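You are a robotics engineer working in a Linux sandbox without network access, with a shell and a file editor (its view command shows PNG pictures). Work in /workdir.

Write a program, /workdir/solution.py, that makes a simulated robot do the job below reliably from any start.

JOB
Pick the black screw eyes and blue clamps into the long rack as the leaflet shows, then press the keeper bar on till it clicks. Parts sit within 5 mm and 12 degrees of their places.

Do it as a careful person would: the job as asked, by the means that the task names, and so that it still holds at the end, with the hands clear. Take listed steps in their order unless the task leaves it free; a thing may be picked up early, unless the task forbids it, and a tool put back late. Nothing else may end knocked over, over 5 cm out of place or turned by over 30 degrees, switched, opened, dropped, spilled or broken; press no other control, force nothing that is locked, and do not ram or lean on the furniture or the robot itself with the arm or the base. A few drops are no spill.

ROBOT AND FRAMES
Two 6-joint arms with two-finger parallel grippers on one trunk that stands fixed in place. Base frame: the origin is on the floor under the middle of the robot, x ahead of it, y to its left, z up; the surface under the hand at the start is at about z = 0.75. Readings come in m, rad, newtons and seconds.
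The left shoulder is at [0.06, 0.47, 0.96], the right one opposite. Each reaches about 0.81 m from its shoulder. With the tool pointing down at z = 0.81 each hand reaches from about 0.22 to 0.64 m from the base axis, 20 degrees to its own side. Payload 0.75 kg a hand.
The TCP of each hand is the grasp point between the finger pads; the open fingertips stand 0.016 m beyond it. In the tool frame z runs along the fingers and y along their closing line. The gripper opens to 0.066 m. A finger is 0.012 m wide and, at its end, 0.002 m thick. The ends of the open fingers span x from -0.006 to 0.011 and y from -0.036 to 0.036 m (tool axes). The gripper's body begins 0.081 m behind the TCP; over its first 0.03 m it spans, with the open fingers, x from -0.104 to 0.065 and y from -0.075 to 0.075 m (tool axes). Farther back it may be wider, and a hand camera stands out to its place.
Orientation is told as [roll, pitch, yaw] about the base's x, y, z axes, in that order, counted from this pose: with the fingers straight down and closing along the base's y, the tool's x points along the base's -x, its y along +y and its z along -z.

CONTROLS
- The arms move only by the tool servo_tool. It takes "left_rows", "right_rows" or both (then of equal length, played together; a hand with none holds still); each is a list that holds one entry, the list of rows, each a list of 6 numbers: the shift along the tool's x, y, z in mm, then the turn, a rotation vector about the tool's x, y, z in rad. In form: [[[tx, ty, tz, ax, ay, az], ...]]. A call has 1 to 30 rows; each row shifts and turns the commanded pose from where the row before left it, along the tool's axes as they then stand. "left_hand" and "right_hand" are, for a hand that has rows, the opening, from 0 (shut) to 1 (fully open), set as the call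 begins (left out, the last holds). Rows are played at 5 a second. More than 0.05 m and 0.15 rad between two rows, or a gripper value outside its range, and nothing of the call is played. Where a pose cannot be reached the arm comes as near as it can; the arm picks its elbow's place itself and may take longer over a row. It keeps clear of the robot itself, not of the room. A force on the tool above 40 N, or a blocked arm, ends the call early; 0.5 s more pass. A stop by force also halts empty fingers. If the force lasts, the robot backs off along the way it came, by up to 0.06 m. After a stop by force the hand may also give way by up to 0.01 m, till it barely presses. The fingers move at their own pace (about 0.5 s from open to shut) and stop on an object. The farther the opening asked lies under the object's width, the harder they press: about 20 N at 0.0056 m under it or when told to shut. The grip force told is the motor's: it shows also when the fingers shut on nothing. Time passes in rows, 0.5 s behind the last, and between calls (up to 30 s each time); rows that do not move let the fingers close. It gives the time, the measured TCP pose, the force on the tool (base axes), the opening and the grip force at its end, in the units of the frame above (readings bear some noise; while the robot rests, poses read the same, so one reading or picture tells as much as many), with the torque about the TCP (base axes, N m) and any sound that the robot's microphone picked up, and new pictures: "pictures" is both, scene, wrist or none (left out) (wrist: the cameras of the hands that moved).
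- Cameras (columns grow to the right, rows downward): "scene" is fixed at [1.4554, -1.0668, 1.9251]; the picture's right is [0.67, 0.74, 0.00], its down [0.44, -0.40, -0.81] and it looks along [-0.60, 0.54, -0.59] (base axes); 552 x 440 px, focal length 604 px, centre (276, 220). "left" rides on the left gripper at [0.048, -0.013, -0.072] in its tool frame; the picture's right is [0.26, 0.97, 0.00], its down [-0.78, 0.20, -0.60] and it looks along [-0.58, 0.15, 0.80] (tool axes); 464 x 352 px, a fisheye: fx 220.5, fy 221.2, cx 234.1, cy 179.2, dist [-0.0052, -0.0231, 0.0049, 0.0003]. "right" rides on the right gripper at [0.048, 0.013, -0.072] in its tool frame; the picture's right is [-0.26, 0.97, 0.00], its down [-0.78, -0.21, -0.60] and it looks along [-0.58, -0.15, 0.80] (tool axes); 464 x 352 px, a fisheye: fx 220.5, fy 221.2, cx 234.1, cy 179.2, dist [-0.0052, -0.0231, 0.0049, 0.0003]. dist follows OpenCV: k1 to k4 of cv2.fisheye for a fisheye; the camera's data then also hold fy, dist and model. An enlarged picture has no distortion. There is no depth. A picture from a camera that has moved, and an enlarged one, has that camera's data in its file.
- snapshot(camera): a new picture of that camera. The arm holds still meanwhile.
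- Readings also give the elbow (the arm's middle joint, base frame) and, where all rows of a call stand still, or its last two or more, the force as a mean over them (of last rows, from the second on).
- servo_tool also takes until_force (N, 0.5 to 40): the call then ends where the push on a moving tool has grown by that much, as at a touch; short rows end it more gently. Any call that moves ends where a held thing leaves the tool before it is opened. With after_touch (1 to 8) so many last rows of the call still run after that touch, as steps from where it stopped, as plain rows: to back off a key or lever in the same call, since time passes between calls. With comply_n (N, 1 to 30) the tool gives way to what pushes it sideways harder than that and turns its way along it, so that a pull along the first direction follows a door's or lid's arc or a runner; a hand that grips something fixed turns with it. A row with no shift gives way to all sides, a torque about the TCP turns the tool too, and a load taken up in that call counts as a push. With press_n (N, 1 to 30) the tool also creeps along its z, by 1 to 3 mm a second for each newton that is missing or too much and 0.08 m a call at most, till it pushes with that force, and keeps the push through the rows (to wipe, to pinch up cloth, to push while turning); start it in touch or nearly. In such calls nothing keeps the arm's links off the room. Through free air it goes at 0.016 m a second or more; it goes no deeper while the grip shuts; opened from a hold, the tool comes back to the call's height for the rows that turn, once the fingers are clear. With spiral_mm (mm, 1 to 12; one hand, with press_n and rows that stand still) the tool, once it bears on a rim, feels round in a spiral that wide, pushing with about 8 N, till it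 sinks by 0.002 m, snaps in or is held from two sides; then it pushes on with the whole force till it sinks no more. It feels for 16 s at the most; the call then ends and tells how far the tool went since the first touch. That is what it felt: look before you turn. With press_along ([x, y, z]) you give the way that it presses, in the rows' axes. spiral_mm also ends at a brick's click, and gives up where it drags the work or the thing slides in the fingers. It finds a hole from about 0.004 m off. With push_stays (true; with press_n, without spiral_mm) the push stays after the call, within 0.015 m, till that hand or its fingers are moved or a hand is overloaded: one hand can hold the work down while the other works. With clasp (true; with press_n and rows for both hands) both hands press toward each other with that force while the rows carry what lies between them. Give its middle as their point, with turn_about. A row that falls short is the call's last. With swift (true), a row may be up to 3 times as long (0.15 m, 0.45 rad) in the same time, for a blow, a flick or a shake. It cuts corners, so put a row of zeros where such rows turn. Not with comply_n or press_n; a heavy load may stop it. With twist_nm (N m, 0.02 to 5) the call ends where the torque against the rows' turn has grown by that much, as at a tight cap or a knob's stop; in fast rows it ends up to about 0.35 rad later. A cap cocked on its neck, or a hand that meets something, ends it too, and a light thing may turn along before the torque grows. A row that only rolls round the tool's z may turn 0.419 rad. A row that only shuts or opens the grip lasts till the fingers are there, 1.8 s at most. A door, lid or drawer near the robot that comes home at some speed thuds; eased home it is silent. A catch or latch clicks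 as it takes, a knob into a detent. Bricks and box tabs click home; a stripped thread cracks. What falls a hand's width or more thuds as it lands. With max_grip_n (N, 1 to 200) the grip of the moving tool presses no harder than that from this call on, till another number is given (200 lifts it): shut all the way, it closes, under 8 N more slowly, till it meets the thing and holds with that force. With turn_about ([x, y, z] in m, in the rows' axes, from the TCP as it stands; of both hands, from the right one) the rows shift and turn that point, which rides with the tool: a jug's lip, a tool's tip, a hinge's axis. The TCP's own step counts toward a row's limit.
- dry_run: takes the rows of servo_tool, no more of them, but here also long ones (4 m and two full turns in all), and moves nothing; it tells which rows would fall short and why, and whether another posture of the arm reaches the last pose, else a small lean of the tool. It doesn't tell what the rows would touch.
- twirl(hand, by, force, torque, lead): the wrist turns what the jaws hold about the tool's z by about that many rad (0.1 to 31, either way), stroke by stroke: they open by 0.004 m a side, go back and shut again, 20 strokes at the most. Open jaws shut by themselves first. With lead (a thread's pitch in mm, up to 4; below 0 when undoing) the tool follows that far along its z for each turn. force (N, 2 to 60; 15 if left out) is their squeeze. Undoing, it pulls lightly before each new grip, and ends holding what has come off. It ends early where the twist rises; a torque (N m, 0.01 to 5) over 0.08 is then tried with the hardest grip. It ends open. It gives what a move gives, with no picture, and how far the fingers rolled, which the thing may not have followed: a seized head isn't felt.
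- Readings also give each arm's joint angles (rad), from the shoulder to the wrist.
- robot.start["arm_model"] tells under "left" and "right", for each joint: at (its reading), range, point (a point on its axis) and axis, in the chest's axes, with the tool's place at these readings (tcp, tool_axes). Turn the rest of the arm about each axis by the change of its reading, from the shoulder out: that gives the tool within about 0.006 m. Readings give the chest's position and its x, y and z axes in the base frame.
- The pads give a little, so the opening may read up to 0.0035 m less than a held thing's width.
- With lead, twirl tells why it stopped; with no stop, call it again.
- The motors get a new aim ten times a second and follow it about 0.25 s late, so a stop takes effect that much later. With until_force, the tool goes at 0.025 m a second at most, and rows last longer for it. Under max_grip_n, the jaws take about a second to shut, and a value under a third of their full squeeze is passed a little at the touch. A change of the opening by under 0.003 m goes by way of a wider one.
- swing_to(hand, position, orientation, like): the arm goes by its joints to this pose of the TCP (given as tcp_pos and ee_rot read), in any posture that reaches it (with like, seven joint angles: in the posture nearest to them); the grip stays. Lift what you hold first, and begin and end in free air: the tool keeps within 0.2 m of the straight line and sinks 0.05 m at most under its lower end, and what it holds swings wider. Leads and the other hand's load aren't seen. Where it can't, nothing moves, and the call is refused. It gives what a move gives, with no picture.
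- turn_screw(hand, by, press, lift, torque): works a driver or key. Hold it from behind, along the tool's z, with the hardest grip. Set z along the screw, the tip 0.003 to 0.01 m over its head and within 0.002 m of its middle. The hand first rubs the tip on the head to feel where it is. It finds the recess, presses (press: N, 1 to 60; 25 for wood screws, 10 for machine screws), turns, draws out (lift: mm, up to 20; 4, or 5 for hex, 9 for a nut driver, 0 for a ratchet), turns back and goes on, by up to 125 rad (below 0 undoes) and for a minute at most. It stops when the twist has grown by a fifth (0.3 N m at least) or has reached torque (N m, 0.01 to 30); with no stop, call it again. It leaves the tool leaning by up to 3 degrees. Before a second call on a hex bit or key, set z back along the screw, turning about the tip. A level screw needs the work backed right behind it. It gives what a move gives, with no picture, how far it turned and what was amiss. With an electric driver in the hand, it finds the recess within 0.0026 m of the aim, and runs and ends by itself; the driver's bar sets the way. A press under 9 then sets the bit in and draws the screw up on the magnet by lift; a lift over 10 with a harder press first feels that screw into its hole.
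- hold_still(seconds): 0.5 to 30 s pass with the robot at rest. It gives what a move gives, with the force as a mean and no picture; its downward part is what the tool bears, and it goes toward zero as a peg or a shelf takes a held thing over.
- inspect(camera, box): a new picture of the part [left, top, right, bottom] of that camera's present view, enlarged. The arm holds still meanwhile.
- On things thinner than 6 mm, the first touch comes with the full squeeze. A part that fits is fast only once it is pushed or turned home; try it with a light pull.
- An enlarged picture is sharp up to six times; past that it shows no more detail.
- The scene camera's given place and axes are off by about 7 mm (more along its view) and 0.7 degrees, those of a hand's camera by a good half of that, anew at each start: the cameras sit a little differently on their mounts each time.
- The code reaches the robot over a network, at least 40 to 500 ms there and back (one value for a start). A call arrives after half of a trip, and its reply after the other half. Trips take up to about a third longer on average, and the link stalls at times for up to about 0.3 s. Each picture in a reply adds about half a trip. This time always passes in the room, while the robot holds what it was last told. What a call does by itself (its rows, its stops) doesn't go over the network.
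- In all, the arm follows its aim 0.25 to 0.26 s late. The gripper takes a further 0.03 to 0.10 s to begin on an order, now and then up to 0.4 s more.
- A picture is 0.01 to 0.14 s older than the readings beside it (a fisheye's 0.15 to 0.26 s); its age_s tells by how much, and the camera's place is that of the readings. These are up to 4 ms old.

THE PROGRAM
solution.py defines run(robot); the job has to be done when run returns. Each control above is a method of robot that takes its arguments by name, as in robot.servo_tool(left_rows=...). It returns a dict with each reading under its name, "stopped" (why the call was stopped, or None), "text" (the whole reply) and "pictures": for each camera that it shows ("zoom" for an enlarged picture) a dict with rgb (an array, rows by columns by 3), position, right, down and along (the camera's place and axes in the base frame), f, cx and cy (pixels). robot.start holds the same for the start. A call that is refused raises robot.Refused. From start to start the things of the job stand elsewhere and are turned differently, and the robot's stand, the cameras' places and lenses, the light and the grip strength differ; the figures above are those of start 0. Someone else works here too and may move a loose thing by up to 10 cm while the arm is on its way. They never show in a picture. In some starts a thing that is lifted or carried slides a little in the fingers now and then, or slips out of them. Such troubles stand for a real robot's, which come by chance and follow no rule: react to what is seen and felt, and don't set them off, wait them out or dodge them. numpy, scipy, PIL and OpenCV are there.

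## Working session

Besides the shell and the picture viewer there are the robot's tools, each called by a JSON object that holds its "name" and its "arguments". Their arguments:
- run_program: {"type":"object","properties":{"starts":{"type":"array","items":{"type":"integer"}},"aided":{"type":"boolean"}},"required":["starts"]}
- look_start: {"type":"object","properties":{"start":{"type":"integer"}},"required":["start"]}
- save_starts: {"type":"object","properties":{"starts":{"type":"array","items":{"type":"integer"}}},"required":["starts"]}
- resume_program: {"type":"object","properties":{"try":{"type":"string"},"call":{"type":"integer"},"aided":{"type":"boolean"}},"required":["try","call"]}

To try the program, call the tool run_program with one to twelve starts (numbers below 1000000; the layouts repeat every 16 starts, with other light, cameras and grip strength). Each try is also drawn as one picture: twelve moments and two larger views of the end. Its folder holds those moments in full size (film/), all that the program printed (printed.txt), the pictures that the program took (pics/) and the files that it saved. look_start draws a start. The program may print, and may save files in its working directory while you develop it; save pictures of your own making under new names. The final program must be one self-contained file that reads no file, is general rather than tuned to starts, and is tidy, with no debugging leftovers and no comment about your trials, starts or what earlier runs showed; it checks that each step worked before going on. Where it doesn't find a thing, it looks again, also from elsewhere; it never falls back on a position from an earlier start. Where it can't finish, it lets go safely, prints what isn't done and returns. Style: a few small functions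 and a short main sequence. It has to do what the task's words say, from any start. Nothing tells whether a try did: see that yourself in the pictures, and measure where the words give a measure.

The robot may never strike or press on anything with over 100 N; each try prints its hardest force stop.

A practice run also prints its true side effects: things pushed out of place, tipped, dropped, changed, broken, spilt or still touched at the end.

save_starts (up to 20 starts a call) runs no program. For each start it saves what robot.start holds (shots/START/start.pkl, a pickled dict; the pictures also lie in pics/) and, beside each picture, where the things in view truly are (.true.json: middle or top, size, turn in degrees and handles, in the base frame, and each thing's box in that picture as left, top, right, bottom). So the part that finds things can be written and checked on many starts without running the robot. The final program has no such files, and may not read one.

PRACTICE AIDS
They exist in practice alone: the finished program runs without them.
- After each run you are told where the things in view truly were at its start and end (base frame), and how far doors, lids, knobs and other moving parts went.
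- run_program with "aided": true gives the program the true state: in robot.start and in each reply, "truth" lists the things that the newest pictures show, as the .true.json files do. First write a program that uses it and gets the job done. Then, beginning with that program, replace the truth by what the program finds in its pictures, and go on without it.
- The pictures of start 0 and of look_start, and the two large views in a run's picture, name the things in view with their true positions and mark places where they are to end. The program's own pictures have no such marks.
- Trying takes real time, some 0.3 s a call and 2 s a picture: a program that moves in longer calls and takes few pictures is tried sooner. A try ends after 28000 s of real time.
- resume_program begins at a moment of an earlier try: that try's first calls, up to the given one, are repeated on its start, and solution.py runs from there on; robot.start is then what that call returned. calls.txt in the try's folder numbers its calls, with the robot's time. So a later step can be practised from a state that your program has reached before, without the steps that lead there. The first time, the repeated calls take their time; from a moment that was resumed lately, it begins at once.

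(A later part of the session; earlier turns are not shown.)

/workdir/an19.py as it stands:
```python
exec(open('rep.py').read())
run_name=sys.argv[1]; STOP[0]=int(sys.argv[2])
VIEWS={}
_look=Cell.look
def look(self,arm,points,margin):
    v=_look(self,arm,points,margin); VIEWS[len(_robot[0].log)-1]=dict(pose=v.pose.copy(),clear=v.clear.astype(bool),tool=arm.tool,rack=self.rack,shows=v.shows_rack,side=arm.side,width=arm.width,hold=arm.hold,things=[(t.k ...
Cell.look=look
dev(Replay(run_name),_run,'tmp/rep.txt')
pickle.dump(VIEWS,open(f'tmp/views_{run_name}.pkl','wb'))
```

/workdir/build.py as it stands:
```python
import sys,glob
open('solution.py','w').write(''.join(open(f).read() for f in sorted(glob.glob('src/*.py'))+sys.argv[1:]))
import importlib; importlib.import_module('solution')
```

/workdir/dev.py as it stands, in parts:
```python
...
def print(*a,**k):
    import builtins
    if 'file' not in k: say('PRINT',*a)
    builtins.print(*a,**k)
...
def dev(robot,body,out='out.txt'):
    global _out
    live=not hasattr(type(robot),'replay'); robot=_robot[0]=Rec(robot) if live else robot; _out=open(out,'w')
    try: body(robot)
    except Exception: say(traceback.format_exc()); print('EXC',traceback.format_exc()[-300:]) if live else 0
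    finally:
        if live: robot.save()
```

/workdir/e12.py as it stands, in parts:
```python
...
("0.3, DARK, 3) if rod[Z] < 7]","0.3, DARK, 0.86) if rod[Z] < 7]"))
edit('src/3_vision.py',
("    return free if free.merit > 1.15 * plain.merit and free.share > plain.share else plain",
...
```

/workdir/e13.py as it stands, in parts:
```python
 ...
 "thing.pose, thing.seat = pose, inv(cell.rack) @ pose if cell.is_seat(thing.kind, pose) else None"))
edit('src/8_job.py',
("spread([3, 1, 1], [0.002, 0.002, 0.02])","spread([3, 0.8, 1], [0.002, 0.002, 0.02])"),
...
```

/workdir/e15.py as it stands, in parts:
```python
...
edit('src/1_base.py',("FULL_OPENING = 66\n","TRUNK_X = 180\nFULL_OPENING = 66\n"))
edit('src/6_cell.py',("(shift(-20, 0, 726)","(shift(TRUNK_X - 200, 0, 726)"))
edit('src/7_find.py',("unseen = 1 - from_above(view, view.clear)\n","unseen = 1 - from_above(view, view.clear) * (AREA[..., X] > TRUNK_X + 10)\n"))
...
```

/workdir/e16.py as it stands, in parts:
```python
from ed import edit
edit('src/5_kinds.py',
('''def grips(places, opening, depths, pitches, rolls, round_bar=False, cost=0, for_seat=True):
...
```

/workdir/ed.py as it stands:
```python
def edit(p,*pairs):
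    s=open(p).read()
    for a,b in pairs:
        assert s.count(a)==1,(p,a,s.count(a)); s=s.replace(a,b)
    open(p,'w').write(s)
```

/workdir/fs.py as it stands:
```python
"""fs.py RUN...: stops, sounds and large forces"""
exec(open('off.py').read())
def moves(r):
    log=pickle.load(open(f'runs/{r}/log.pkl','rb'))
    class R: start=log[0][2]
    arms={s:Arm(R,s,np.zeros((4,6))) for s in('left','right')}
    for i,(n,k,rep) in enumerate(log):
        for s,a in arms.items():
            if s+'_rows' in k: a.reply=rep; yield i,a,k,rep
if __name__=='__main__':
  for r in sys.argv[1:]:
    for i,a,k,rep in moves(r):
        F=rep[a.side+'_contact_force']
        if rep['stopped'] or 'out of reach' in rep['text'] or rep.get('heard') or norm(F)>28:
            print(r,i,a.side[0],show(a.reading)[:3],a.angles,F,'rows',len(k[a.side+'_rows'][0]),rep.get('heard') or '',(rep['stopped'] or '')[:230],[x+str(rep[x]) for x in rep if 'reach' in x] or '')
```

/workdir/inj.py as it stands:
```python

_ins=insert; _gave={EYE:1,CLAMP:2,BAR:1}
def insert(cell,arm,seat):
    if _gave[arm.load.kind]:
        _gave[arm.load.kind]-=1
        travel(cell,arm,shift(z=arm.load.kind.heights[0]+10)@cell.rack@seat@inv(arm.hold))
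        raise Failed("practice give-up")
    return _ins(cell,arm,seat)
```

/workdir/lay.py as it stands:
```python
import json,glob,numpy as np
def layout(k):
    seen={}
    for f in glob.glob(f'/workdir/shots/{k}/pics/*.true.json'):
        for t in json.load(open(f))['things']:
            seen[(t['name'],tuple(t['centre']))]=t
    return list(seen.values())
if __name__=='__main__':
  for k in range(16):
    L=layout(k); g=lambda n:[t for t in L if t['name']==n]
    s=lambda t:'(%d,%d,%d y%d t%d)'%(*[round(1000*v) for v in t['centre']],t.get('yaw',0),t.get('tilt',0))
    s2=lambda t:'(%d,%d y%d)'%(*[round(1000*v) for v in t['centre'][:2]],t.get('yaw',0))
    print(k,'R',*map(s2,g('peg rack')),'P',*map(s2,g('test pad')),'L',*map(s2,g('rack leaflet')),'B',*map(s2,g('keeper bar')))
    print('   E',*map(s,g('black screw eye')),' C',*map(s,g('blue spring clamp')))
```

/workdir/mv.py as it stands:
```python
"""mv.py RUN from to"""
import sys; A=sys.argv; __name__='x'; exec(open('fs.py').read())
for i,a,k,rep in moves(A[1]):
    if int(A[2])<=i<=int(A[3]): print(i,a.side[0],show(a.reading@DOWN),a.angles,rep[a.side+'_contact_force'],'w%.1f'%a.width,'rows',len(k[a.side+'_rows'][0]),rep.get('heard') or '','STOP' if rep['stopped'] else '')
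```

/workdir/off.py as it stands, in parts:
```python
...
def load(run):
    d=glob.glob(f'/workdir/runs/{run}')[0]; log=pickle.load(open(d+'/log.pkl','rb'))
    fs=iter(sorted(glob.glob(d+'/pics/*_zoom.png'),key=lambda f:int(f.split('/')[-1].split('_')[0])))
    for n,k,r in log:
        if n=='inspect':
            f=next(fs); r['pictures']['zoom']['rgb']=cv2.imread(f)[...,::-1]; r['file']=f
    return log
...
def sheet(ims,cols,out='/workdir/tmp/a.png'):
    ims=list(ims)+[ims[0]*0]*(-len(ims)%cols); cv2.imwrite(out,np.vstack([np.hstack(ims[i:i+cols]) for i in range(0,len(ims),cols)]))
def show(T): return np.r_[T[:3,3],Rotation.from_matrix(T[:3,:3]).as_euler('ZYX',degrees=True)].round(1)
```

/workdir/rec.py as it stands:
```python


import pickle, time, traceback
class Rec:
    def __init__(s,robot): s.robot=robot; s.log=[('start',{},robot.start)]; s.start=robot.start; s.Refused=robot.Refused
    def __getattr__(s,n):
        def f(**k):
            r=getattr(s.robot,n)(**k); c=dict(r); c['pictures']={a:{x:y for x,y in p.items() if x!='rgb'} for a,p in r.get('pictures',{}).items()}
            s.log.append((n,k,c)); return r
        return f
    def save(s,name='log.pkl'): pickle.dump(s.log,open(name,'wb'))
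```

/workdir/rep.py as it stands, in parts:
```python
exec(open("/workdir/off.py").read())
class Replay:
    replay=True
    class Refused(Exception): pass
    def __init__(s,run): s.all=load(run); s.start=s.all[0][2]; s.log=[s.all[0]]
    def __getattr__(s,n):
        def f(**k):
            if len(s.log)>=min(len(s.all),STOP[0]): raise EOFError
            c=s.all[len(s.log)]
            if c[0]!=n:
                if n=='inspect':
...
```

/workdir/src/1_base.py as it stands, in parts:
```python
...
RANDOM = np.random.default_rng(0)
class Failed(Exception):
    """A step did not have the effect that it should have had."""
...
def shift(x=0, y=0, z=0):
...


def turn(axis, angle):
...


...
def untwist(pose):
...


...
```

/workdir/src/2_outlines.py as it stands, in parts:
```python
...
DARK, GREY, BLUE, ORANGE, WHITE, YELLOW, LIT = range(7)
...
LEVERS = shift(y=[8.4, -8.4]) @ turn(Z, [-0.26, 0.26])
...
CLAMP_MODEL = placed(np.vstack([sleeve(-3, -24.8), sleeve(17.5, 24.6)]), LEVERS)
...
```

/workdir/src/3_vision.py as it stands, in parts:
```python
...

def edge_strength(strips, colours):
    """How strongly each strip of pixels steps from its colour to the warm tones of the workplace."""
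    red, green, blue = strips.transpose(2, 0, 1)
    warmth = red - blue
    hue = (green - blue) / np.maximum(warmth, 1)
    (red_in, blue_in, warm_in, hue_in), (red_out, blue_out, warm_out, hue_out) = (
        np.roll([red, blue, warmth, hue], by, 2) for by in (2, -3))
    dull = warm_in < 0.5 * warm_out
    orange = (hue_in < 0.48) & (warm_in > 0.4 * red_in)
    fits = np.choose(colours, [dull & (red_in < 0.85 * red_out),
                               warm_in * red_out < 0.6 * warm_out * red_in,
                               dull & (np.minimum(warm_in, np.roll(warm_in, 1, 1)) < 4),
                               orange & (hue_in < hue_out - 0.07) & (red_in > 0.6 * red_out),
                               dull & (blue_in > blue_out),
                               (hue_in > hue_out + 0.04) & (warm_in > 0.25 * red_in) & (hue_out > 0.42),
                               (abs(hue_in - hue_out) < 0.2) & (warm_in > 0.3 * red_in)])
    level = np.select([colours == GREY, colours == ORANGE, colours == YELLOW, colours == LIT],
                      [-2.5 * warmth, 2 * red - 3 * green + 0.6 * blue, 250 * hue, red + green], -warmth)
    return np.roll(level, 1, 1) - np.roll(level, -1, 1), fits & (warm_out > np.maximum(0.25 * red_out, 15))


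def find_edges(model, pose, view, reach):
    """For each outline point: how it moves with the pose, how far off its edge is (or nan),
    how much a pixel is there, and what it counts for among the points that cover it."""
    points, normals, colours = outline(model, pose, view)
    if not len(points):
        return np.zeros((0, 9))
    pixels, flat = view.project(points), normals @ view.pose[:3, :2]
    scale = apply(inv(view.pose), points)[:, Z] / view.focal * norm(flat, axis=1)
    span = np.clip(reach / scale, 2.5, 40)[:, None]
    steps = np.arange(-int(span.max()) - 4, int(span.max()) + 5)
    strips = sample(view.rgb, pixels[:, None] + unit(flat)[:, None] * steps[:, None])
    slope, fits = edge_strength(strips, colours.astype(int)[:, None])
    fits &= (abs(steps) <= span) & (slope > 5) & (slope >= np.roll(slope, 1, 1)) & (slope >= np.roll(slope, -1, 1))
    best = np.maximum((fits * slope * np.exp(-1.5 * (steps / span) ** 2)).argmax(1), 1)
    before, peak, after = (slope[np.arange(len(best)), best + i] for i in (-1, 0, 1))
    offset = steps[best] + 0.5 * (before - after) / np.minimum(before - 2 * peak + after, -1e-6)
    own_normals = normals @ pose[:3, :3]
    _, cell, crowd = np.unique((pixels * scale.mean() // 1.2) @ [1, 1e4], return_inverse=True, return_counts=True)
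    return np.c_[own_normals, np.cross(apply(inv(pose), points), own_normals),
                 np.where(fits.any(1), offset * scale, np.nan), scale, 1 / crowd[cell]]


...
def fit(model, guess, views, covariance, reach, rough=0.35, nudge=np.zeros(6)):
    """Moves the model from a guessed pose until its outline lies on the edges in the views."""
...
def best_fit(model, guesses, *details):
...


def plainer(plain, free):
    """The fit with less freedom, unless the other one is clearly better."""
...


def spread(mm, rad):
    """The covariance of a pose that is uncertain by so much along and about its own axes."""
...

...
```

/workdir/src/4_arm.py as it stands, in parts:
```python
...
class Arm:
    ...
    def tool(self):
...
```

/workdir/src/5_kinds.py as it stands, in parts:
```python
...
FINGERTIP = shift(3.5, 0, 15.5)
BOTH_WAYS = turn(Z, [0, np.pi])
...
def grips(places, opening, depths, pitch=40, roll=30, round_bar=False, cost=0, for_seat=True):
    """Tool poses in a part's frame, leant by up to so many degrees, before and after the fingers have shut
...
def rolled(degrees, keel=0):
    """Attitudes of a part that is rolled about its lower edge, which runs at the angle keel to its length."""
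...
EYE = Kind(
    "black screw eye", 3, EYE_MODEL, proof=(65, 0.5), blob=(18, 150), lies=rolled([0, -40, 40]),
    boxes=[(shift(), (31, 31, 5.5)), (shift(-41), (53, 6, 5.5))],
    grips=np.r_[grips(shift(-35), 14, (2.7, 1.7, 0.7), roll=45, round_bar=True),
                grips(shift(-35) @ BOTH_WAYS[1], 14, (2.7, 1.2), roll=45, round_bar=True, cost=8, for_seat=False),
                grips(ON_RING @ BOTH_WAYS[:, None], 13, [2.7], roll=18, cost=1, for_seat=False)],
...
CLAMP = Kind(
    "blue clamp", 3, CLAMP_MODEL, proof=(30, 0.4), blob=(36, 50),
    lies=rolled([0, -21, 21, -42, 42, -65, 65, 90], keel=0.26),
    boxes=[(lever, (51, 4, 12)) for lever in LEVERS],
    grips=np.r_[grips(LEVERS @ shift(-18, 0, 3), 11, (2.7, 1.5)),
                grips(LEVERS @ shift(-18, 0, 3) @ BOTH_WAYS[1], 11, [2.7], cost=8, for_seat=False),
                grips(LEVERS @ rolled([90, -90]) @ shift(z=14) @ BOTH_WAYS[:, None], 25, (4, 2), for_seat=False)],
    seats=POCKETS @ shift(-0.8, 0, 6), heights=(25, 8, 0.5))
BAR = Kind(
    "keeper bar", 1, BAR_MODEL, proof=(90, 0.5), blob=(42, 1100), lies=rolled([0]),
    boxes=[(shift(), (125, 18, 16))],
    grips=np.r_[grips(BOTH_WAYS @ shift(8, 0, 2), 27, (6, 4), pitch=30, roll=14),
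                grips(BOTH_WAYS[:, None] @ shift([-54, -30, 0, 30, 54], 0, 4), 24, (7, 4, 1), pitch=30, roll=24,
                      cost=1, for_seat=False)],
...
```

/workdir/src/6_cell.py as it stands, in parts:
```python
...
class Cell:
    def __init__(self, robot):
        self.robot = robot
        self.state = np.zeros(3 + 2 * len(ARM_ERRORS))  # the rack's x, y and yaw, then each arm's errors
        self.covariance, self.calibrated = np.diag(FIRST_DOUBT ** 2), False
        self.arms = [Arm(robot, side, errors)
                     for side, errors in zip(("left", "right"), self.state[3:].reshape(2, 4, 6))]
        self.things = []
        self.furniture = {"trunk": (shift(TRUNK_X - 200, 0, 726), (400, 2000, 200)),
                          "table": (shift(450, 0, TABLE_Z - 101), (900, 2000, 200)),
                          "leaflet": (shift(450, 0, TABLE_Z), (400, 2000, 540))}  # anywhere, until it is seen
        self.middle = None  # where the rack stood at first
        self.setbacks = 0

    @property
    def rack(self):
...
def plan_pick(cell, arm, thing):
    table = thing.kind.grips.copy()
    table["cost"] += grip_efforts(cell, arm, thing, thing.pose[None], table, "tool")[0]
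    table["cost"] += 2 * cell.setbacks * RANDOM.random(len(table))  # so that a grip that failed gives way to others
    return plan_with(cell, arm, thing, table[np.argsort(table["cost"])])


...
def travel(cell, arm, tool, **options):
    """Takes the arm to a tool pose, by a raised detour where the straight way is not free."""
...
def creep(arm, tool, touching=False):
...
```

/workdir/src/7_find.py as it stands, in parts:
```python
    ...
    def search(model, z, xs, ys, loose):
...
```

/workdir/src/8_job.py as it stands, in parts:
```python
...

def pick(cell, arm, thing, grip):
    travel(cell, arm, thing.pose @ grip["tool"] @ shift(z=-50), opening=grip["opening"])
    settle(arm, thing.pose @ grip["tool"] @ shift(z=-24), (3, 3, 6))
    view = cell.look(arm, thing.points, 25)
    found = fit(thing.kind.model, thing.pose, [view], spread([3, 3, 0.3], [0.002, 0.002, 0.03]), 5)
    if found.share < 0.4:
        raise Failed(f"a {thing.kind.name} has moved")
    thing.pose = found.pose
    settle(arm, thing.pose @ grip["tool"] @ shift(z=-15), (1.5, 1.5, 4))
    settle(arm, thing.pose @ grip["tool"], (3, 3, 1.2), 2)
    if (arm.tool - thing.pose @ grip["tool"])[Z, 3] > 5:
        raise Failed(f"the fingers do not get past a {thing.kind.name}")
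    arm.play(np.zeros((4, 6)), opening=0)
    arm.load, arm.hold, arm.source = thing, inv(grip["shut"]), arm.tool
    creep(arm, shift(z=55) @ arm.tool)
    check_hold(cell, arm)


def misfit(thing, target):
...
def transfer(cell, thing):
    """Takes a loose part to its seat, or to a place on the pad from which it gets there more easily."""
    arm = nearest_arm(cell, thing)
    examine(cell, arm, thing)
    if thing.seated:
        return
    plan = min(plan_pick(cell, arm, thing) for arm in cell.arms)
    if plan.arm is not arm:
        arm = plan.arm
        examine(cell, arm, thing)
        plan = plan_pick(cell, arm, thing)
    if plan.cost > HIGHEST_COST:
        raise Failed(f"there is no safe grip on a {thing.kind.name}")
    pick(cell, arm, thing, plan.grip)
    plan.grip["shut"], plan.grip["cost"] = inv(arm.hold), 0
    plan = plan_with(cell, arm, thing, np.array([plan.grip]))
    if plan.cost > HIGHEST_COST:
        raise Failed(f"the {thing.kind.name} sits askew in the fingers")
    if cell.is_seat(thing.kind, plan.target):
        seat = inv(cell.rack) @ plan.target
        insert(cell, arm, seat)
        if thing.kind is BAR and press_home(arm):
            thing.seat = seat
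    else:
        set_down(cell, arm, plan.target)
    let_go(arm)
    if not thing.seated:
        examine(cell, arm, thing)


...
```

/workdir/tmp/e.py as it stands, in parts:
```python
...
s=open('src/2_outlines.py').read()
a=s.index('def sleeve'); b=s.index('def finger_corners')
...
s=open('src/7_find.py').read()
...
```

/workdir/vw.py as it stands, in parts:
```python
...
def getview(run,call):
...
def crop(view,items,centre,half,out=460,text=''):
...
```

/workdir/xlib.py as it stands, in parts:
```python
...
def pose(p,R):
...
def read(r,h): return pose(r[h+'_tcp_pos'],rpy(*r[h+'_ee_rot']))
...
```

```bash
cd /workdir && export OMP_NUM_THREADS=1; sed -i "s|^dev(Replay|if os.environ.get('INJ'): exec(open('inj.py').read())\ndev(Replay|" an19.py; (INJ=1 python an19.py 029_start116 460 >/dev/null) & (INJ=1 python an19.py 029_start122 465 > /dev/null); wait; INJ=1 python an19.py 029_start124 999 >/dev/null & INJ=1 python an19.py 029_start119 999 >/dev/null; wait; for k in 124 119; do echo == $k; grep -B5 'pick FAILED' runs/029_start$k/out.txt | grep -v '^--\|plan inf\|transfer\|identify' | sed 's/plan_with //; s/  */ /g' | cut -c1-125; done; python mv.py 029_start116 368 373
```

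```text
== 124
[300] examine R seated=False <-171.6 -225.9 -7.7|101.3 10.0 -83.9> 
[300] plan 20.0 L grip<-3.0 -2.9 -0.4|-175.2 -3.4 -80.6> to<417.4 9.4 771.8|-108.8 9.9 -41.0> 
[300] plan 17.4 R grip<-2.6 -1.3 0.0|-14.9 0.0 90.0> to<418.4 -20.8 771.8|-78.8 9.9 -41.0> 
[300] pick R clamp<370.3 -94.7 759.3|101.7 10.0 -83.9>
[303] settle True x2 z800 [0.4 1.2 1.2] 
[304] pick FAILED a blue clamp has moved
[487] examine R seated=False <-173.2 -225.8 -7.3|101.5 10.6 -84.0> 
[487] plan 23.2 L grip<-3.0 -2.9 -0.4|-175.2 -3.4 -80.6> to<419.4 9.3 771.8|-78.8 9.9 -41.0> 
[487] plan 19.5 R grip<-2.6 -1.3 0.0|165.1 0.0 -90.0> to<419.4 -110.7 771.8|-78.8 9.9 -41.0> 
[487] pick R clamp<370.5 -94.5 759.7|101.8 10.6 -84.0>
[489] settle True x1 z801 [-1.2 -2. -0.2] 
[490] pick FAILED a blue clamp has moved
== 119
[455] plan 30.9 R grip<-54.0 -0.9 1.0|2.8 -9.6 -16.2> to<311.6 -80.7 769.0|90.0 0.0 0.0> 
[455] pick R bar<518.7 -131.0 758.4|87.8 -0.0 -0.0>
[457] settle True x1 z796 [-1.4 -0.2 -1.8] 
[460] settle True x2 z788 [-0.5 -0.2 -0.6] 
[462] settle False x2 z774 [3. 2.2 5.6] 
[462] pick FAILED the fingers do not get past a keeper bar
[520] plan 19.8 R grip<-30.0 -2.8 -2.4|0.0 0.0 -24.0> to<312.1 -79.7 769.0|90.0 0.0 0.0> 
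[520] pick R bar<519.1 -130.8 758.2|88.8 0.0 -0.0>
[522] settle True x1 z792 [-1.4 0.1 -0.7] 
[525] settle True x2 z784 [-0.4 -0.4 -0.5] 
[527] settle False x2 z770 [0.9 2.5 5.3] 
[527] pick FAILED the fingers do not get past a keeper bar
368 r [492.8 -78.9 822.   93.9  -2.1  -8.7] [ 0.76  1.07  0.8  -0.08  1.14 -0.85] [13.4, 12.1, -2.8] w11.5 rows 13  
369 r [500.6 -83.1 794.8  93.9  -1.5  -8.8] [ 0.75  1.13  0.78 -0.09  1.1  -0.86] [-12.3, -11.2, 1.7] w11.5 rows 8  
371 r [502.1 -82.5 785.8  93.6  -1.5  -8.8] [ 0.75  1.15  0.77 -0.09  1.09 -0.85] [-11.7, -11.7, 2.4] w11.5 rows 3  
372 r [504.1 -80.7 778.5  93.8  -1.6  -9. ] [ 0.75  1.17  0.76 -0.09  1.08 -0.85] [-17.1, -13.6, 10.4] w12.3 rows 4  
373 r [504.8 -80.4 778.3  93.9  -1.5  -8.7] [ 0.74  1.18  0.74 -0.08  1.09 -0.86] [-15.2, -11.8, 16.7] w12.5 rows 2  
```

```bash
cd /workdir && export OMP_NUM_THREADS=1; cat > an57.py <<'E'
exec(open('vw.py').read())
ims=[]
for run,c,near in (('029_start122',389,(209,43)),('029_start122',460,(209,43)),('029_start124',304,(370,-95)),('029_start124',490,(370,-95)),('029_start116',367,(517,-107)),('029_start116',370,(517,-107))):
    v=getview(run,c); T=min((p for n,p,l in v.d['things'] if 'clamp' in n),key=lambda p:norm(p[:2,3]-near))
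    f=fit(CLAMP_MODEL,T,[v],spread([3,3,.3],[.002,.002,.03]),5)
    print(run,c,show(T),show(f.pose),'%.0f %.2f'%(f.matched,f.share),[(t['centre'],t.get('yaw'),t.get('tilt')) for t in v.truth or [] if 'clamp' in t['name'] and norm(np.multiply(t['centre'][:2],1000)-near)<30])
    ims.append(crop(v,[(CLAMP_MODEL,f.pose)],T[:3,3],45,500,f'{run[-3:]} {c}'))
sheet(ims,3)
E
python an57.py
```

```text
029_start122 389 [209.   43.4 755.6 -82.6   0.    0. ] [207.9  44.1 755.7 -82.1   0.    0. ] 23 0.37 [([0.218, 0.045, 0.756], -84.0, 0), ([0.202, 0.043, 0.756], None, None)]
029_start122 460 [208.5  42.8 755.6 -82.4   0.    0. ] [207.5  43.5 755.6 -82.1   0.   -0. ] 26 0.39 [([0.218, 0.045, 0.756], -84.0, 0), ([0.202, 0.043, 0.756], None, None)]
029_start124 304 [370.3 -94.7 759.3 101.7  10.  -83.9] [369.8 -94.5 760.9 102.   13.4 -83.8] 34 0.37 [([0.366, -0.098, 0.752], 103.0, 90), ([0.365, -0.093, 0.767], None, None)]
029_start124 490 [370.5 -94.5 759.7 101.8  10.6 -84. ] [369.6 -93.2 757.2 102.1  13.1 -83.9] 23 0.25 [([0.366, -0.098, 0.752], 103.0, 90), ([0.365, -0.093, 0.767], None, None)]
029_start116 367 [ 515.9 -108.8  753.9 -101.2    0.    -0. ] [ 516.8 -107.2  753.9 -100.9    0.    -0. ] 57 0.89 [([0.524, -0.105, 0.756], -101.0, 0), ([0.509, -0.103, 0.756], None, None)]
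029_start116 370 [ 516.8 -107.2  754.2 -100.8    0.    -0. ] [ 516.7 -106.7  754.3 -100.7    0.     0. ] 47 0.86 [([0.524, -0.105, 0.756], -101.0, 0), ([0.509, -0.103, 0.756], None, None)]
```

View /workdir/tmp/a.png

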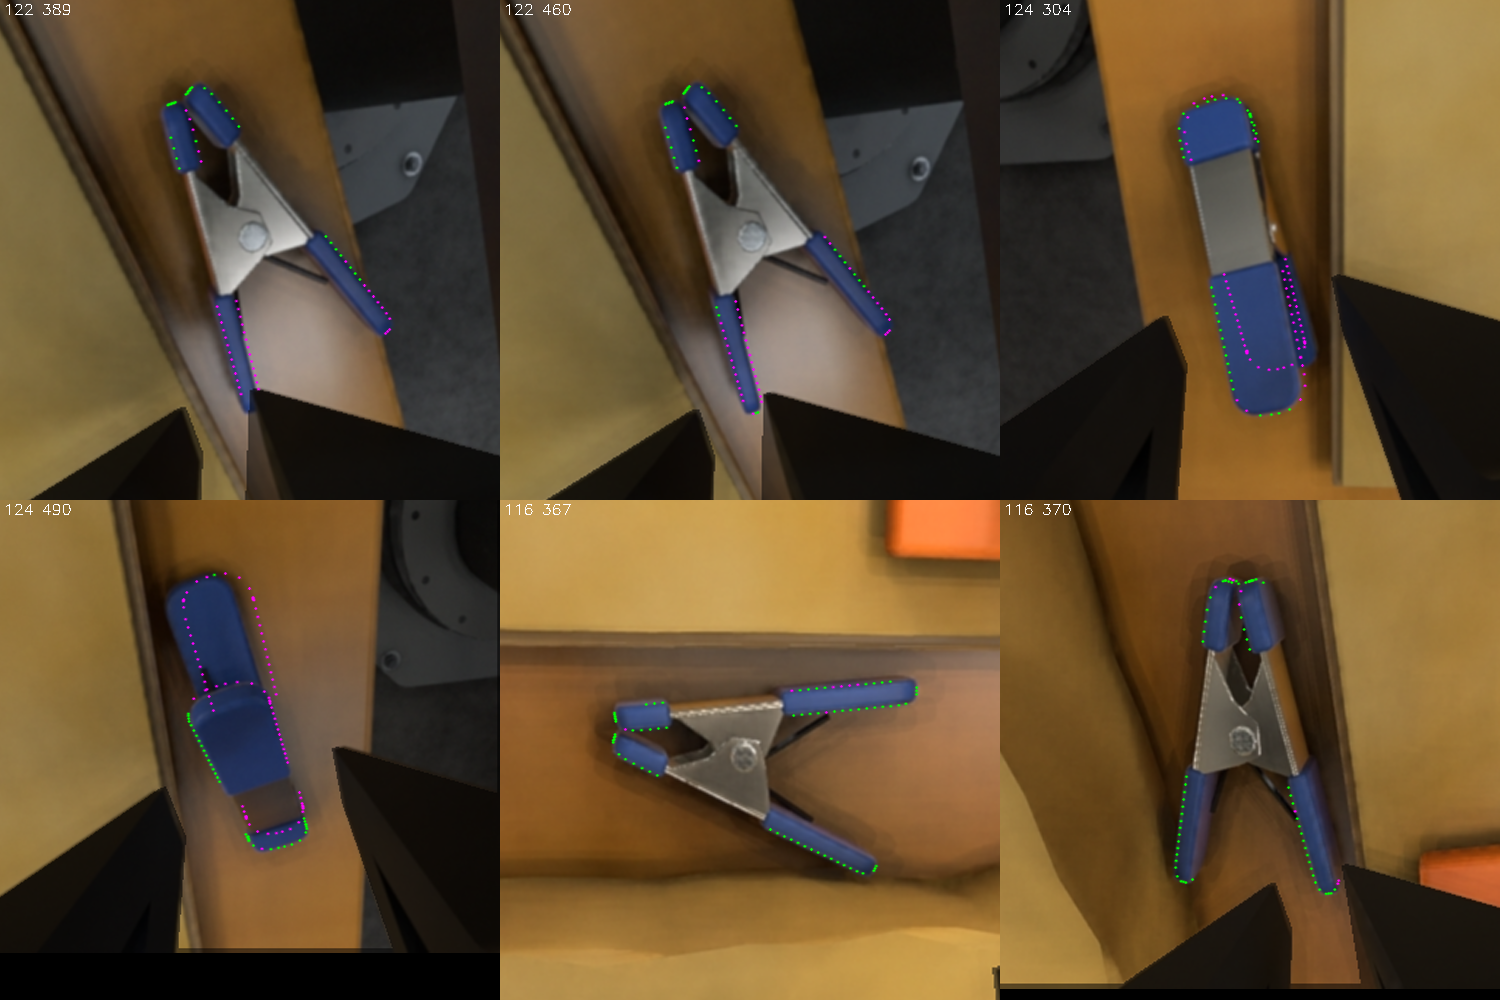

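```bash
cd /workdir; echo; for d in runs/0{17,18,19,20,21,22,23,25,29}_start*; do k=${d##*start}; [ $((k%16)) = 7 ] && [ -f $d/out.txt ] && { echo $d; grep -B1 -A5 'pick . bar<5' $d/out.txt | grep -v '^--' | sed 's/plan_with //; s/  */ /g' | cut -c1-100 | grep -v 'settle True x. z7[89]\|pick . bar\|to<.*to<'; }; done
```

```text
runs/020_start23
[426] plan 11.4 R grip<-54.0 -0.8 -2.9|180.0 0.0 16.0> to<311.6 -223.5 769.0|90.0 0.0 0.0> 
[429] pick FAILED a keeper bar has moved
[429] transfer FAILED a keeper bar has moved
[429] PRINT Setback: a keeper bar has moved.
[429] free_hands
runs/021_start39
[636] plan 21.0 R grip<-30.0 2.5 -1.6|-175.9 -9.1 -24.3> to<311.7 -77.9 769.0|90.0 0.0 0.0> 
[642] settle False x2 z769 [2.1 2.7 4.2] 
[645] check_hold w17.1 grip<-32.2 0.1 -0.5|179.4 -10.0 -0.0> plain n117/119 s0.99/1.00 rack True n86
[645] plan 5.2 R grip<-30.0 2.5 -1.6|-175.9 -9.1 -24.3> to<311.7 -77.9 769.0|90.0 0.0 0.0> 
runs/021_start55
[310] plan 33.2 R grip<30.0 -0.9 1.9|8.4 -18.2 -25.4> to<309.4 -80.8 769.0|90.0 0.0 0.0> 
[316] settle False x2 z772 [2.1 0.9 3.1] 
[319] check_hold w18.4 grip<30.7 0.5 7.5|0.2 -20.0 -0.0> plain n119/131 s0.91/0.97 rack True n91 s0.
[319] plan 6.1 R grip<30.0 -0.9 1.9|8.4 -18.2 -25.4> to<309.4 -80.8 769.0|90.0 0.0 0.0> 
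runs/022_start71
[311] plan 22.2 R grip<30.0 0.9 1.0|-177.2 -9.6 -16.2> to<311.4 -78.9 769.0|90.0 0.0 0.0> 
[317] settle False x2 z773 [3. 1.3 3.8] 
[320] check_hold w17.7 grip<30.3 -0.7 2.7|179.1 -10.0 0.0> plain n77/80 s1.00/1.00 rack True n145 s0
[320] plan 5.2 R grip<30.0 0.9 1.0|-177.2 -9.6 -16.2> to<311.4 -78.9 769.0|90.0 0.0 0.0> 
runs/022_start87
[320] plan 19.2 R grip<30.0 -2.5 -1.6|4.1 -9.1 -24.3> to<312.5 -78.1 769.0|90.0 0.0 0.0> 
[326] settle False x2 z770 [1.5 1. 4.1] 
[329] check_hold w18.3 grip<31.7 1.4 0.4|-0.8 -10.0 -0.0> plain n72/80 s0.88/0.98 rack True n90 s0.7
[329] plan 5.2 R grip<30.0 -2.5 -1.6|4.1 -9.1 -24.3> to<312.5 -78.1 769.0|90.0 0.0 0.0> 
runs/025_start103
[330] plan 10.6 R grip<-54.0 -1.9 -2.7|180.0 0.0 16.0> to<310.3 -50.3 769.0|90.0 0.0 0.0> 
[336] settle False x2 z769 [-0. 0.8 1.2] 
[339] check_hold w17.2 grip<-53.7 -0.0 -5.2|179.7 -0.1 -0.0> plain n116/119 s0.94/0.93 rack False n1
[339] plan 4.0 R grip<-54.0 -1.9 -2.7|180.0 0.0 16.0> to<310.3 -50.3 769.0|90.0 0.0 0.0> 
runs/029_start119
[455] plan 30.9 R grip<-54.0 -0.9 1.0|2.8 -9.6 -16.2> to<311.6 -80.7 769.0|90.0 0.0 0.0> 
[462] settle False x2 z774 [3. 2.2 5.6] 
[462] pick FAILED the fingers do not get past a keeper bar
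[462] transfer FAILED the fingers do not get past a keeper bar
[520] plan 19.8 R grip<-30.0 -2.8 -2.4|0.0 0.0 -24.0> to<312.1 -79.7 769.0|90.0 0.0 0.0> 
[527] settle False x2 z770 [0.9 2.5 5.3] 
[527] pick FAILED the fingers do not get past a keeper bar
[527] transfer FAILED the fingers do not get past a keeper bar
[585] plan 43.6 R grip<54.0 1.3 1.1|-175.9 -9.1 -24.3> to<310.9 -78.6 769.0|90.0 0.0 0.0> 
[593] settle False x2 z772 [1.1 1.5 3.5] 
[596] check_hold w18.4 grip<53.2 -1.2 3.7|178.7 -10.0 -0.0> plain n84/87 s0.93/0.95 rack True n143 s
[596] plan 5.2 R grip<54.0 1.3 1.1|-175.9 -9.1 -24.3> to<310.9 -78.6 769.0|90.0 0.0 0.0> 
```

```bash
cd /workdir && python - <<'E'
import glob,re,collections
rows=[]
for f in sorted(glob.glob('runs/02[0-9]_start*/out.txt')):
    if '024' in f: continue
    for l in open(f):
        m=re.search(r'\[(\d+)\].*identify clamp \[(.*?)\] (ok|NO) <(\S+) (\S+) (\S+)\|(\S+) (\S+) (\S+)> (\w+) n(\d+)/(\d+) s([\d.]+)/([\d.]+)',l)
        if m:
            g=m.groups(); free=g[9]=='FREE'; n=int(g[10+free]); s=float(g[12+free])
            rows.append((f[5:-8],int(g[0]),g[2],float(g[3]),float(g[4]),float(g[5]),float(g[7]),float(g[8]),n,s))
steep=[r for r in rows if abs(r[7])>60]
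print(len(rows),len(steep))
print('accepted steep',sorted((r[9],r[8]) for r in steep if r[2]=='ok'))
for r in rows:
    if r[2]=='NO' and r[8]>8: print(r)
E
```

```text
973 49
accepted steep [(0.43, 75), (0.43, 79), (0.44, 76), (0.46, 87), (0.47, 82), (0.47, 85), (0.48, 89), (0.5, 38), (0.51, 48), (0.51, 86), (0.52, 88), (0.52, 92), (0.53, 97), (0.53, 100), (0.54, 95), (0.54, 97), (0.55, 106), (0.56, 102), (0.56, 105), (0.57, 110), (0.58, 107), (0.59, 108), (0.6, 58), (0.62, 54), (0.63, 44), (0.63, 55), (0.63, 56), (0.63, 57), (0.63, 118), (0.64, 56), (0.65, 53), (0.66, 59), (0.67, 47), (0.67, 58), (0.67, 63), (0.68, 40), (0.71, 39), (0.75, 46), (0.76, 37), (0.81, 52), (0.82, 35), (0.82, 39), (0.83, 56), (0.83, 61), (0.87, 36), (0.89, 59), (0.9, 53), (0.94, 56), (0.96, 58)]
('020_start19', 319, 'NO', 199.0, 104.9, 755.3, 0.0, -0.0, 46, 0.35)
('020_start19', 366, 'NO', 197.4, 108.2, 755.0, 0.0, 0.0, 42, 0.36)
('020_start19', 535, 'NO', 198.2, 105.2, 756.3, 0.0, -0.0, 45, 0.34)
('020_start19', 583, 'NO', 195.4, 106.4, 752.9, -0.0, 0.0, 44, 0.34)
('020_start19', 628, 'NO', 196.4, 107.7, 754.1, 0.0, 0.0, 43, 0.31)
('020_start26', 48, 'NO', 214.6, 33.6, 753.7, 0.0, 0.0, 30, 0.83)
('022_start58', 48, 'NO', 214.6, 33.6, 752.5, 0.0, 0.0, 29, 0.84)
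('022_start71', 49, 'NO', 254.5, -139.2, 764.5, -0.0, -0.0, 12, 0.46)
('022_start74', 48, 'NO', 214.0, 33.8, 752.9, 0.0, 0.0, 29, 0.88)
```

```bash
cd /workdir && export OMP_NUM_THREADS=1; cp -r src bak/src_029 && python - <<'E'
from ed import edit
edit('src/3_vision.py',
('''    return np.roll(level, 1, 1) - np.roll(level, -1, 1), fits & (warm_out > np.maximum(0.25 * red_out, 15))
''','''    fits &= warm_out > np.maximum(0.25 * red_out, 15)
    fits |= (colours == BLUE) & (warm_in < np.minimum(4 * warm_out, -25))  # a full blue stands out on any ground
    return np.roll(level, 1, 1) - np.roll(level, -1, 1), fits
'''))
edit('src/5_kinds.py',("proof=(30, 0.4)","proof=(25, 0.3)"),
('''                grips(LEVERS @ rolled([90, -90])''','''                grips(shift(20, 0, 3) @ BOTH_WAYS, 20, (4, 2.5), roll=18, cost=6, for_seat=False),
                grips(LEVERS @ rolled([90, -90])'''))
edit('src/6_cell.py',('''        self.setbacks = 0
''','''        self.setbacks = 0
        self.attempts = []  # the tool poses of the picks that have not succeeded
'''),
('''    table["cost"] += 2 * cell.setbacks * RANDOM.random(len(table))  # so that a grip that failed gives way to others
''','''    for tool in cell.attempts:  # grips like one that failed give way to others
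        difference = untwist(inv(tool) @ thing.pose @ table["tool"]) / np.repeat([15, 0.5], 3)
        table["cost"] += 12 / (1 + norm(difference, axis=1) ** 2)
'''))
edit('src/8_job.py',('''def pick(cell, arm, thing, grip):
''','''def pick(cell, arm, thing, grip):
    cell.attempts.append(thing.pose @ grip["tool"])
'''),("    if found.share < 0.4:\n","    if found.share < 0.75 * thing.kind.proof[1]:\n"),
('''    creep(arm, shift(z=55) @ arm.tool)
    check_hold(cell, arm)
''','''    creep(arm, shift(z=55) @ arm.tool)
    check_hold(cell, arm)
    cell.attempts.pop()
'''))
E
cat > an58.py <<'E'
"""old vs new edge_strength on the same pictures"""
os=__import__('os'); os.environ['SRC']='/workdir/bak/src_023'
exec(open('rep.py').read())
import re
old=edge_strength; s=open('src/3_vision.py').read(); exec(s[s.index('def edge_strength'):s.index('def find_edges')]); new=edge_strength; edge_strength=old
OUT=[]
_id=identify
def identify(kind,spot,views):
    global edge_strength
    r=_id(kind,spot,views); a=_pl[1]
    if kind is CLAMP:
        edge_strength=new; _id(kind,spot,views); b=_pl[1]; edge_strength=old
        OUT.append(('id%d'%len(views),len(_robot[0].log)-1,r is not None,a.pose,a.matched,a.share,b.pose,b.matched,b.share))
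    return r
_ch=check_hold
def check_hold(cell,arm,*x):
    global edge_strength
    hold=arm.hold; r=_ch(cell,arm,*x); a=_pl[1]
    if arm.load.kind is CLAMP:
        view=FITS[-1][3][0][0]; edge_strength=new; res=[]
        for edge_strength in (old,new):
            swings = arm.tool @ FINGERTIP @ turn(Y, np.linspace(-0.6, 0.6, 7)) @ inv(FINGERTIP) @ hold
            res.append(plainer(fit(CLAMP_MODEL, arm.tool@hold, [view], spread([3, 0.8, 1], [0.002, 0.002, 0.02]), 5),best_fit(CLAMP_MODEL, swings, [view], spread([5, 2, 3], 0.1), 7)))
        edge_strength=old; a,b=res
        OUT.append(('hold',len(_robot[0].log)-1,r,a.pose,a.matched,a.share,b.pose,b.matched,b.share))
    return r
dev(Replay(sys.argv[1]),_run,f'tmp/rep{sys.argv[1]}.txt')
pickle.dump(OUT,open(f'tmp/cmp_{sys.argv[1]}.pkl','wb'))
E
ls -d runs/023_start* | sed 's|runs/||' | timeout 570 xargs -P2 -n1 python an58.py | sort | uniq -c
```

```text
     12 The rack is filled and the keeper bar is on.
```

```bash
cd /workdir && python - <<'E'
exec(open('off.py').read())
R=[(f[8:-4],*r) for f in sorted(glob.glob('tmp/cmp_023*.pkl')) for r in pickle.load(open(f,'rb'))]
for t in ('id1','id2','hold'):
    S=[r for r in R if r[1]==t and (r[3] or t=='hold')]
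    d=np.array([untwist(inv(r[4])@r[7]) for r in S]); d[:,3:]*=57.3
    print(t,len(S),'median|d|',np.median(abs(d),0),'p95',np.percentile(abs(d),95,0),'share',np.mean([r[6] for r in S]).round(2),np.mean([r[9] for r in S]).round(2),'min',round(min(r[6] for r in S),2),round(min(r[9] for r in S),2))
    for r,x in zip(S,d):
        if t!='id1' and (norm(x[:3])>2 or norm(x[3:])>5): print('  ',r[0],r[2],x,'%.0f %.2f -> %.0f %.2f'%(r[5],r[6],r[8],r[9]))
print('rejected:',[(r[0],r[2],show(r[7])[:3].round(),round(r[8]),round(r[9],2)) for r in R if r[1]!='hold' and not r[3] and r[8]>8])
E
```

```text
id1 38 median|d| [0.03 0.04 0.1  0.   0.   0.03] p95 [0.28 0.23 0.75 0.83 0.34 0.14] share 0.85 0.91 min 0.67 0.64
id2 130 median|d| [0.01 0.01 0.02 0.   0.   0.02] p95 [0.83 0.62 0.52 0.01 0.01 0.06] share 0.88 0.93 min 0.51 0.52
hold 162 median|d| [0.   0.   0.01 0.   0.   0.01] p95 [0.03 0.04 0.07 0.   0.   0.06] share 0.9 0.94 min 0.42 0.67
   023_start80 235 [ 1.73  1.17  3.07 -0.28 -4.15  1.41] 17 0.42 -> 32 0.88
rejected: []
```

```bash
cd /workdir && export OMP_NUM_THREADS=1; cat > inj.py <<'E'

_ins=insert; _gave={EYE:0,CLAMP:2,BAR:0}
def insert(cell,arm,seat):
    if _gave[arm.load.kind]:
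        _gave[arm.load.kind]-=1
        travel(cell,arm,shift(z=arm.load.kind.heights[0]+10)@cell.rack@seat@inv(arm.hold))
        raise Failed("practice give-up")
    return _ins(cell,arm,seat)
_tr=transfer; _nose=CLAMP.grips['opening']==20; _cost=CLAMP.grips['cost'].copy()
def transfer(cell,thing):
    force=thing.kind is CLAMP and not _gave[CLAMP] and not cell.setbacks and not hasattr(thing,'forced') and thing.pose[Z,3]>762 and thing.pose[Z,Z]>0.7
    thing.forced=True
    CLAMP.grips['cost']=_cost+40*force*~_nose
    return _tr(cell,thing)
E
(INJ=1 timeout 550 python mock.py 10 2>&1 | tail -8) & (timeout 550 python mock.py 1 slip 2>&1 | tail -5); wait; grep 'grip<2[01]\|grip<19' tmp/mock10.txt | head -5 | cut -c1-140; python build.py rec.py dev.py inj.py
```

```text
Setback: practice give-up.
Setback: practice give-up.
    return ufunc.reduce(obj, axis, dtype, out, **passkwargs)
           ~~~~~~~~~~~~^^^^^^^^^^^^^^^^^^^^^^^^^^^^^^^^^^^^^
ValueError: zero-size array to reduction operation minimum which has no identity

10 calls 329 cpu 43
Setback: the left arm was stopped: left the tool.
Setback: the right arm was stopped: left the tool.
The rack is filled and the keeper bar is on.
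1 calls 449 cpu 63
```

```bash
cd /workdir && tail -32 tmp/mock10.txt | cut -c1-150 | grep -v '~~\|\^\^' | tail -12
```

```text
    return _wrapreduction(a, np.minimum, 'min', axis, None, out,
                          keepdims=keepdims, initial=initial, where=where)
    return ufunc.reduce(obj, axis, dtype, out, **passkwargs)
ValueError: zero-size array to reduction operation minimum which has no identity

    return ufunc.reduce(obj, axis, dtype, out, **passkwargs)
ValueError: zero-size array to reduction operation minimum which has no identity

[328] PRINT 10 calls 329 cpu 43
```

```bash
cd /workdir && export OMP_NUM_THREADS=1; grep -n 'in stopovers' -A1 tmp/mock10.txt | head -3; sed -i 's/_cost+40\*force\*~_nose/_cost-30*force*_nose/' inj.py; INJ=1 timeout 550 python mock.py 10 2>&1 | tail -8; grep 'grip<2[01]\|grip<19' tmp/mock10.txt | head -5 | cut -c1-140; python build.py rec.py dev.py inj.py
```

```text
215:  File "/workdir/src/6_cell.py", line 181, in stopovers
216-    costs = STOPOVER_COST + np.min(onward, (0, 2))[:, None] + 17 * (1 - lies[:, Z, Z])
Setback: practice give-up.
Setback: practice give-up.
The rack is filled and the keeper bar is on.
10 calls 431 cpu 55
[328]  plan_with plan -20.0 L grip<20.0 0.0 -1.0|180.0 0.0 -0.0> to<264.2 -97.8 767.1|90.0 0.0 0.0> cpu3
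[328]  plan_with plan -16.3 R grip<20.0 0.0 0.7|0.0 20.0 -0.0> to<266.4 -159.9 767.1|0.0 0.0 0.0> 
[336]   check_hold w2.3 grip<19.9 -0.1 -0.7|179.9 0.0 0.0> plain n42/45 s0.78/0.82 rack True n107 s0.85 
[336]  plan_with plan 4.0 L grip<20.0 0.0 -1.0|180.0 0.0 -0.0> to<264.2 -97.8 767.1|90.0 0.0 0.0> 
[338]   check_hold w2.3 grip<19.9 -0.0 -0.7|180.0 0.0 0.0> plain n42/50 s0.79/0.72 rack False n0 s0.00 
```

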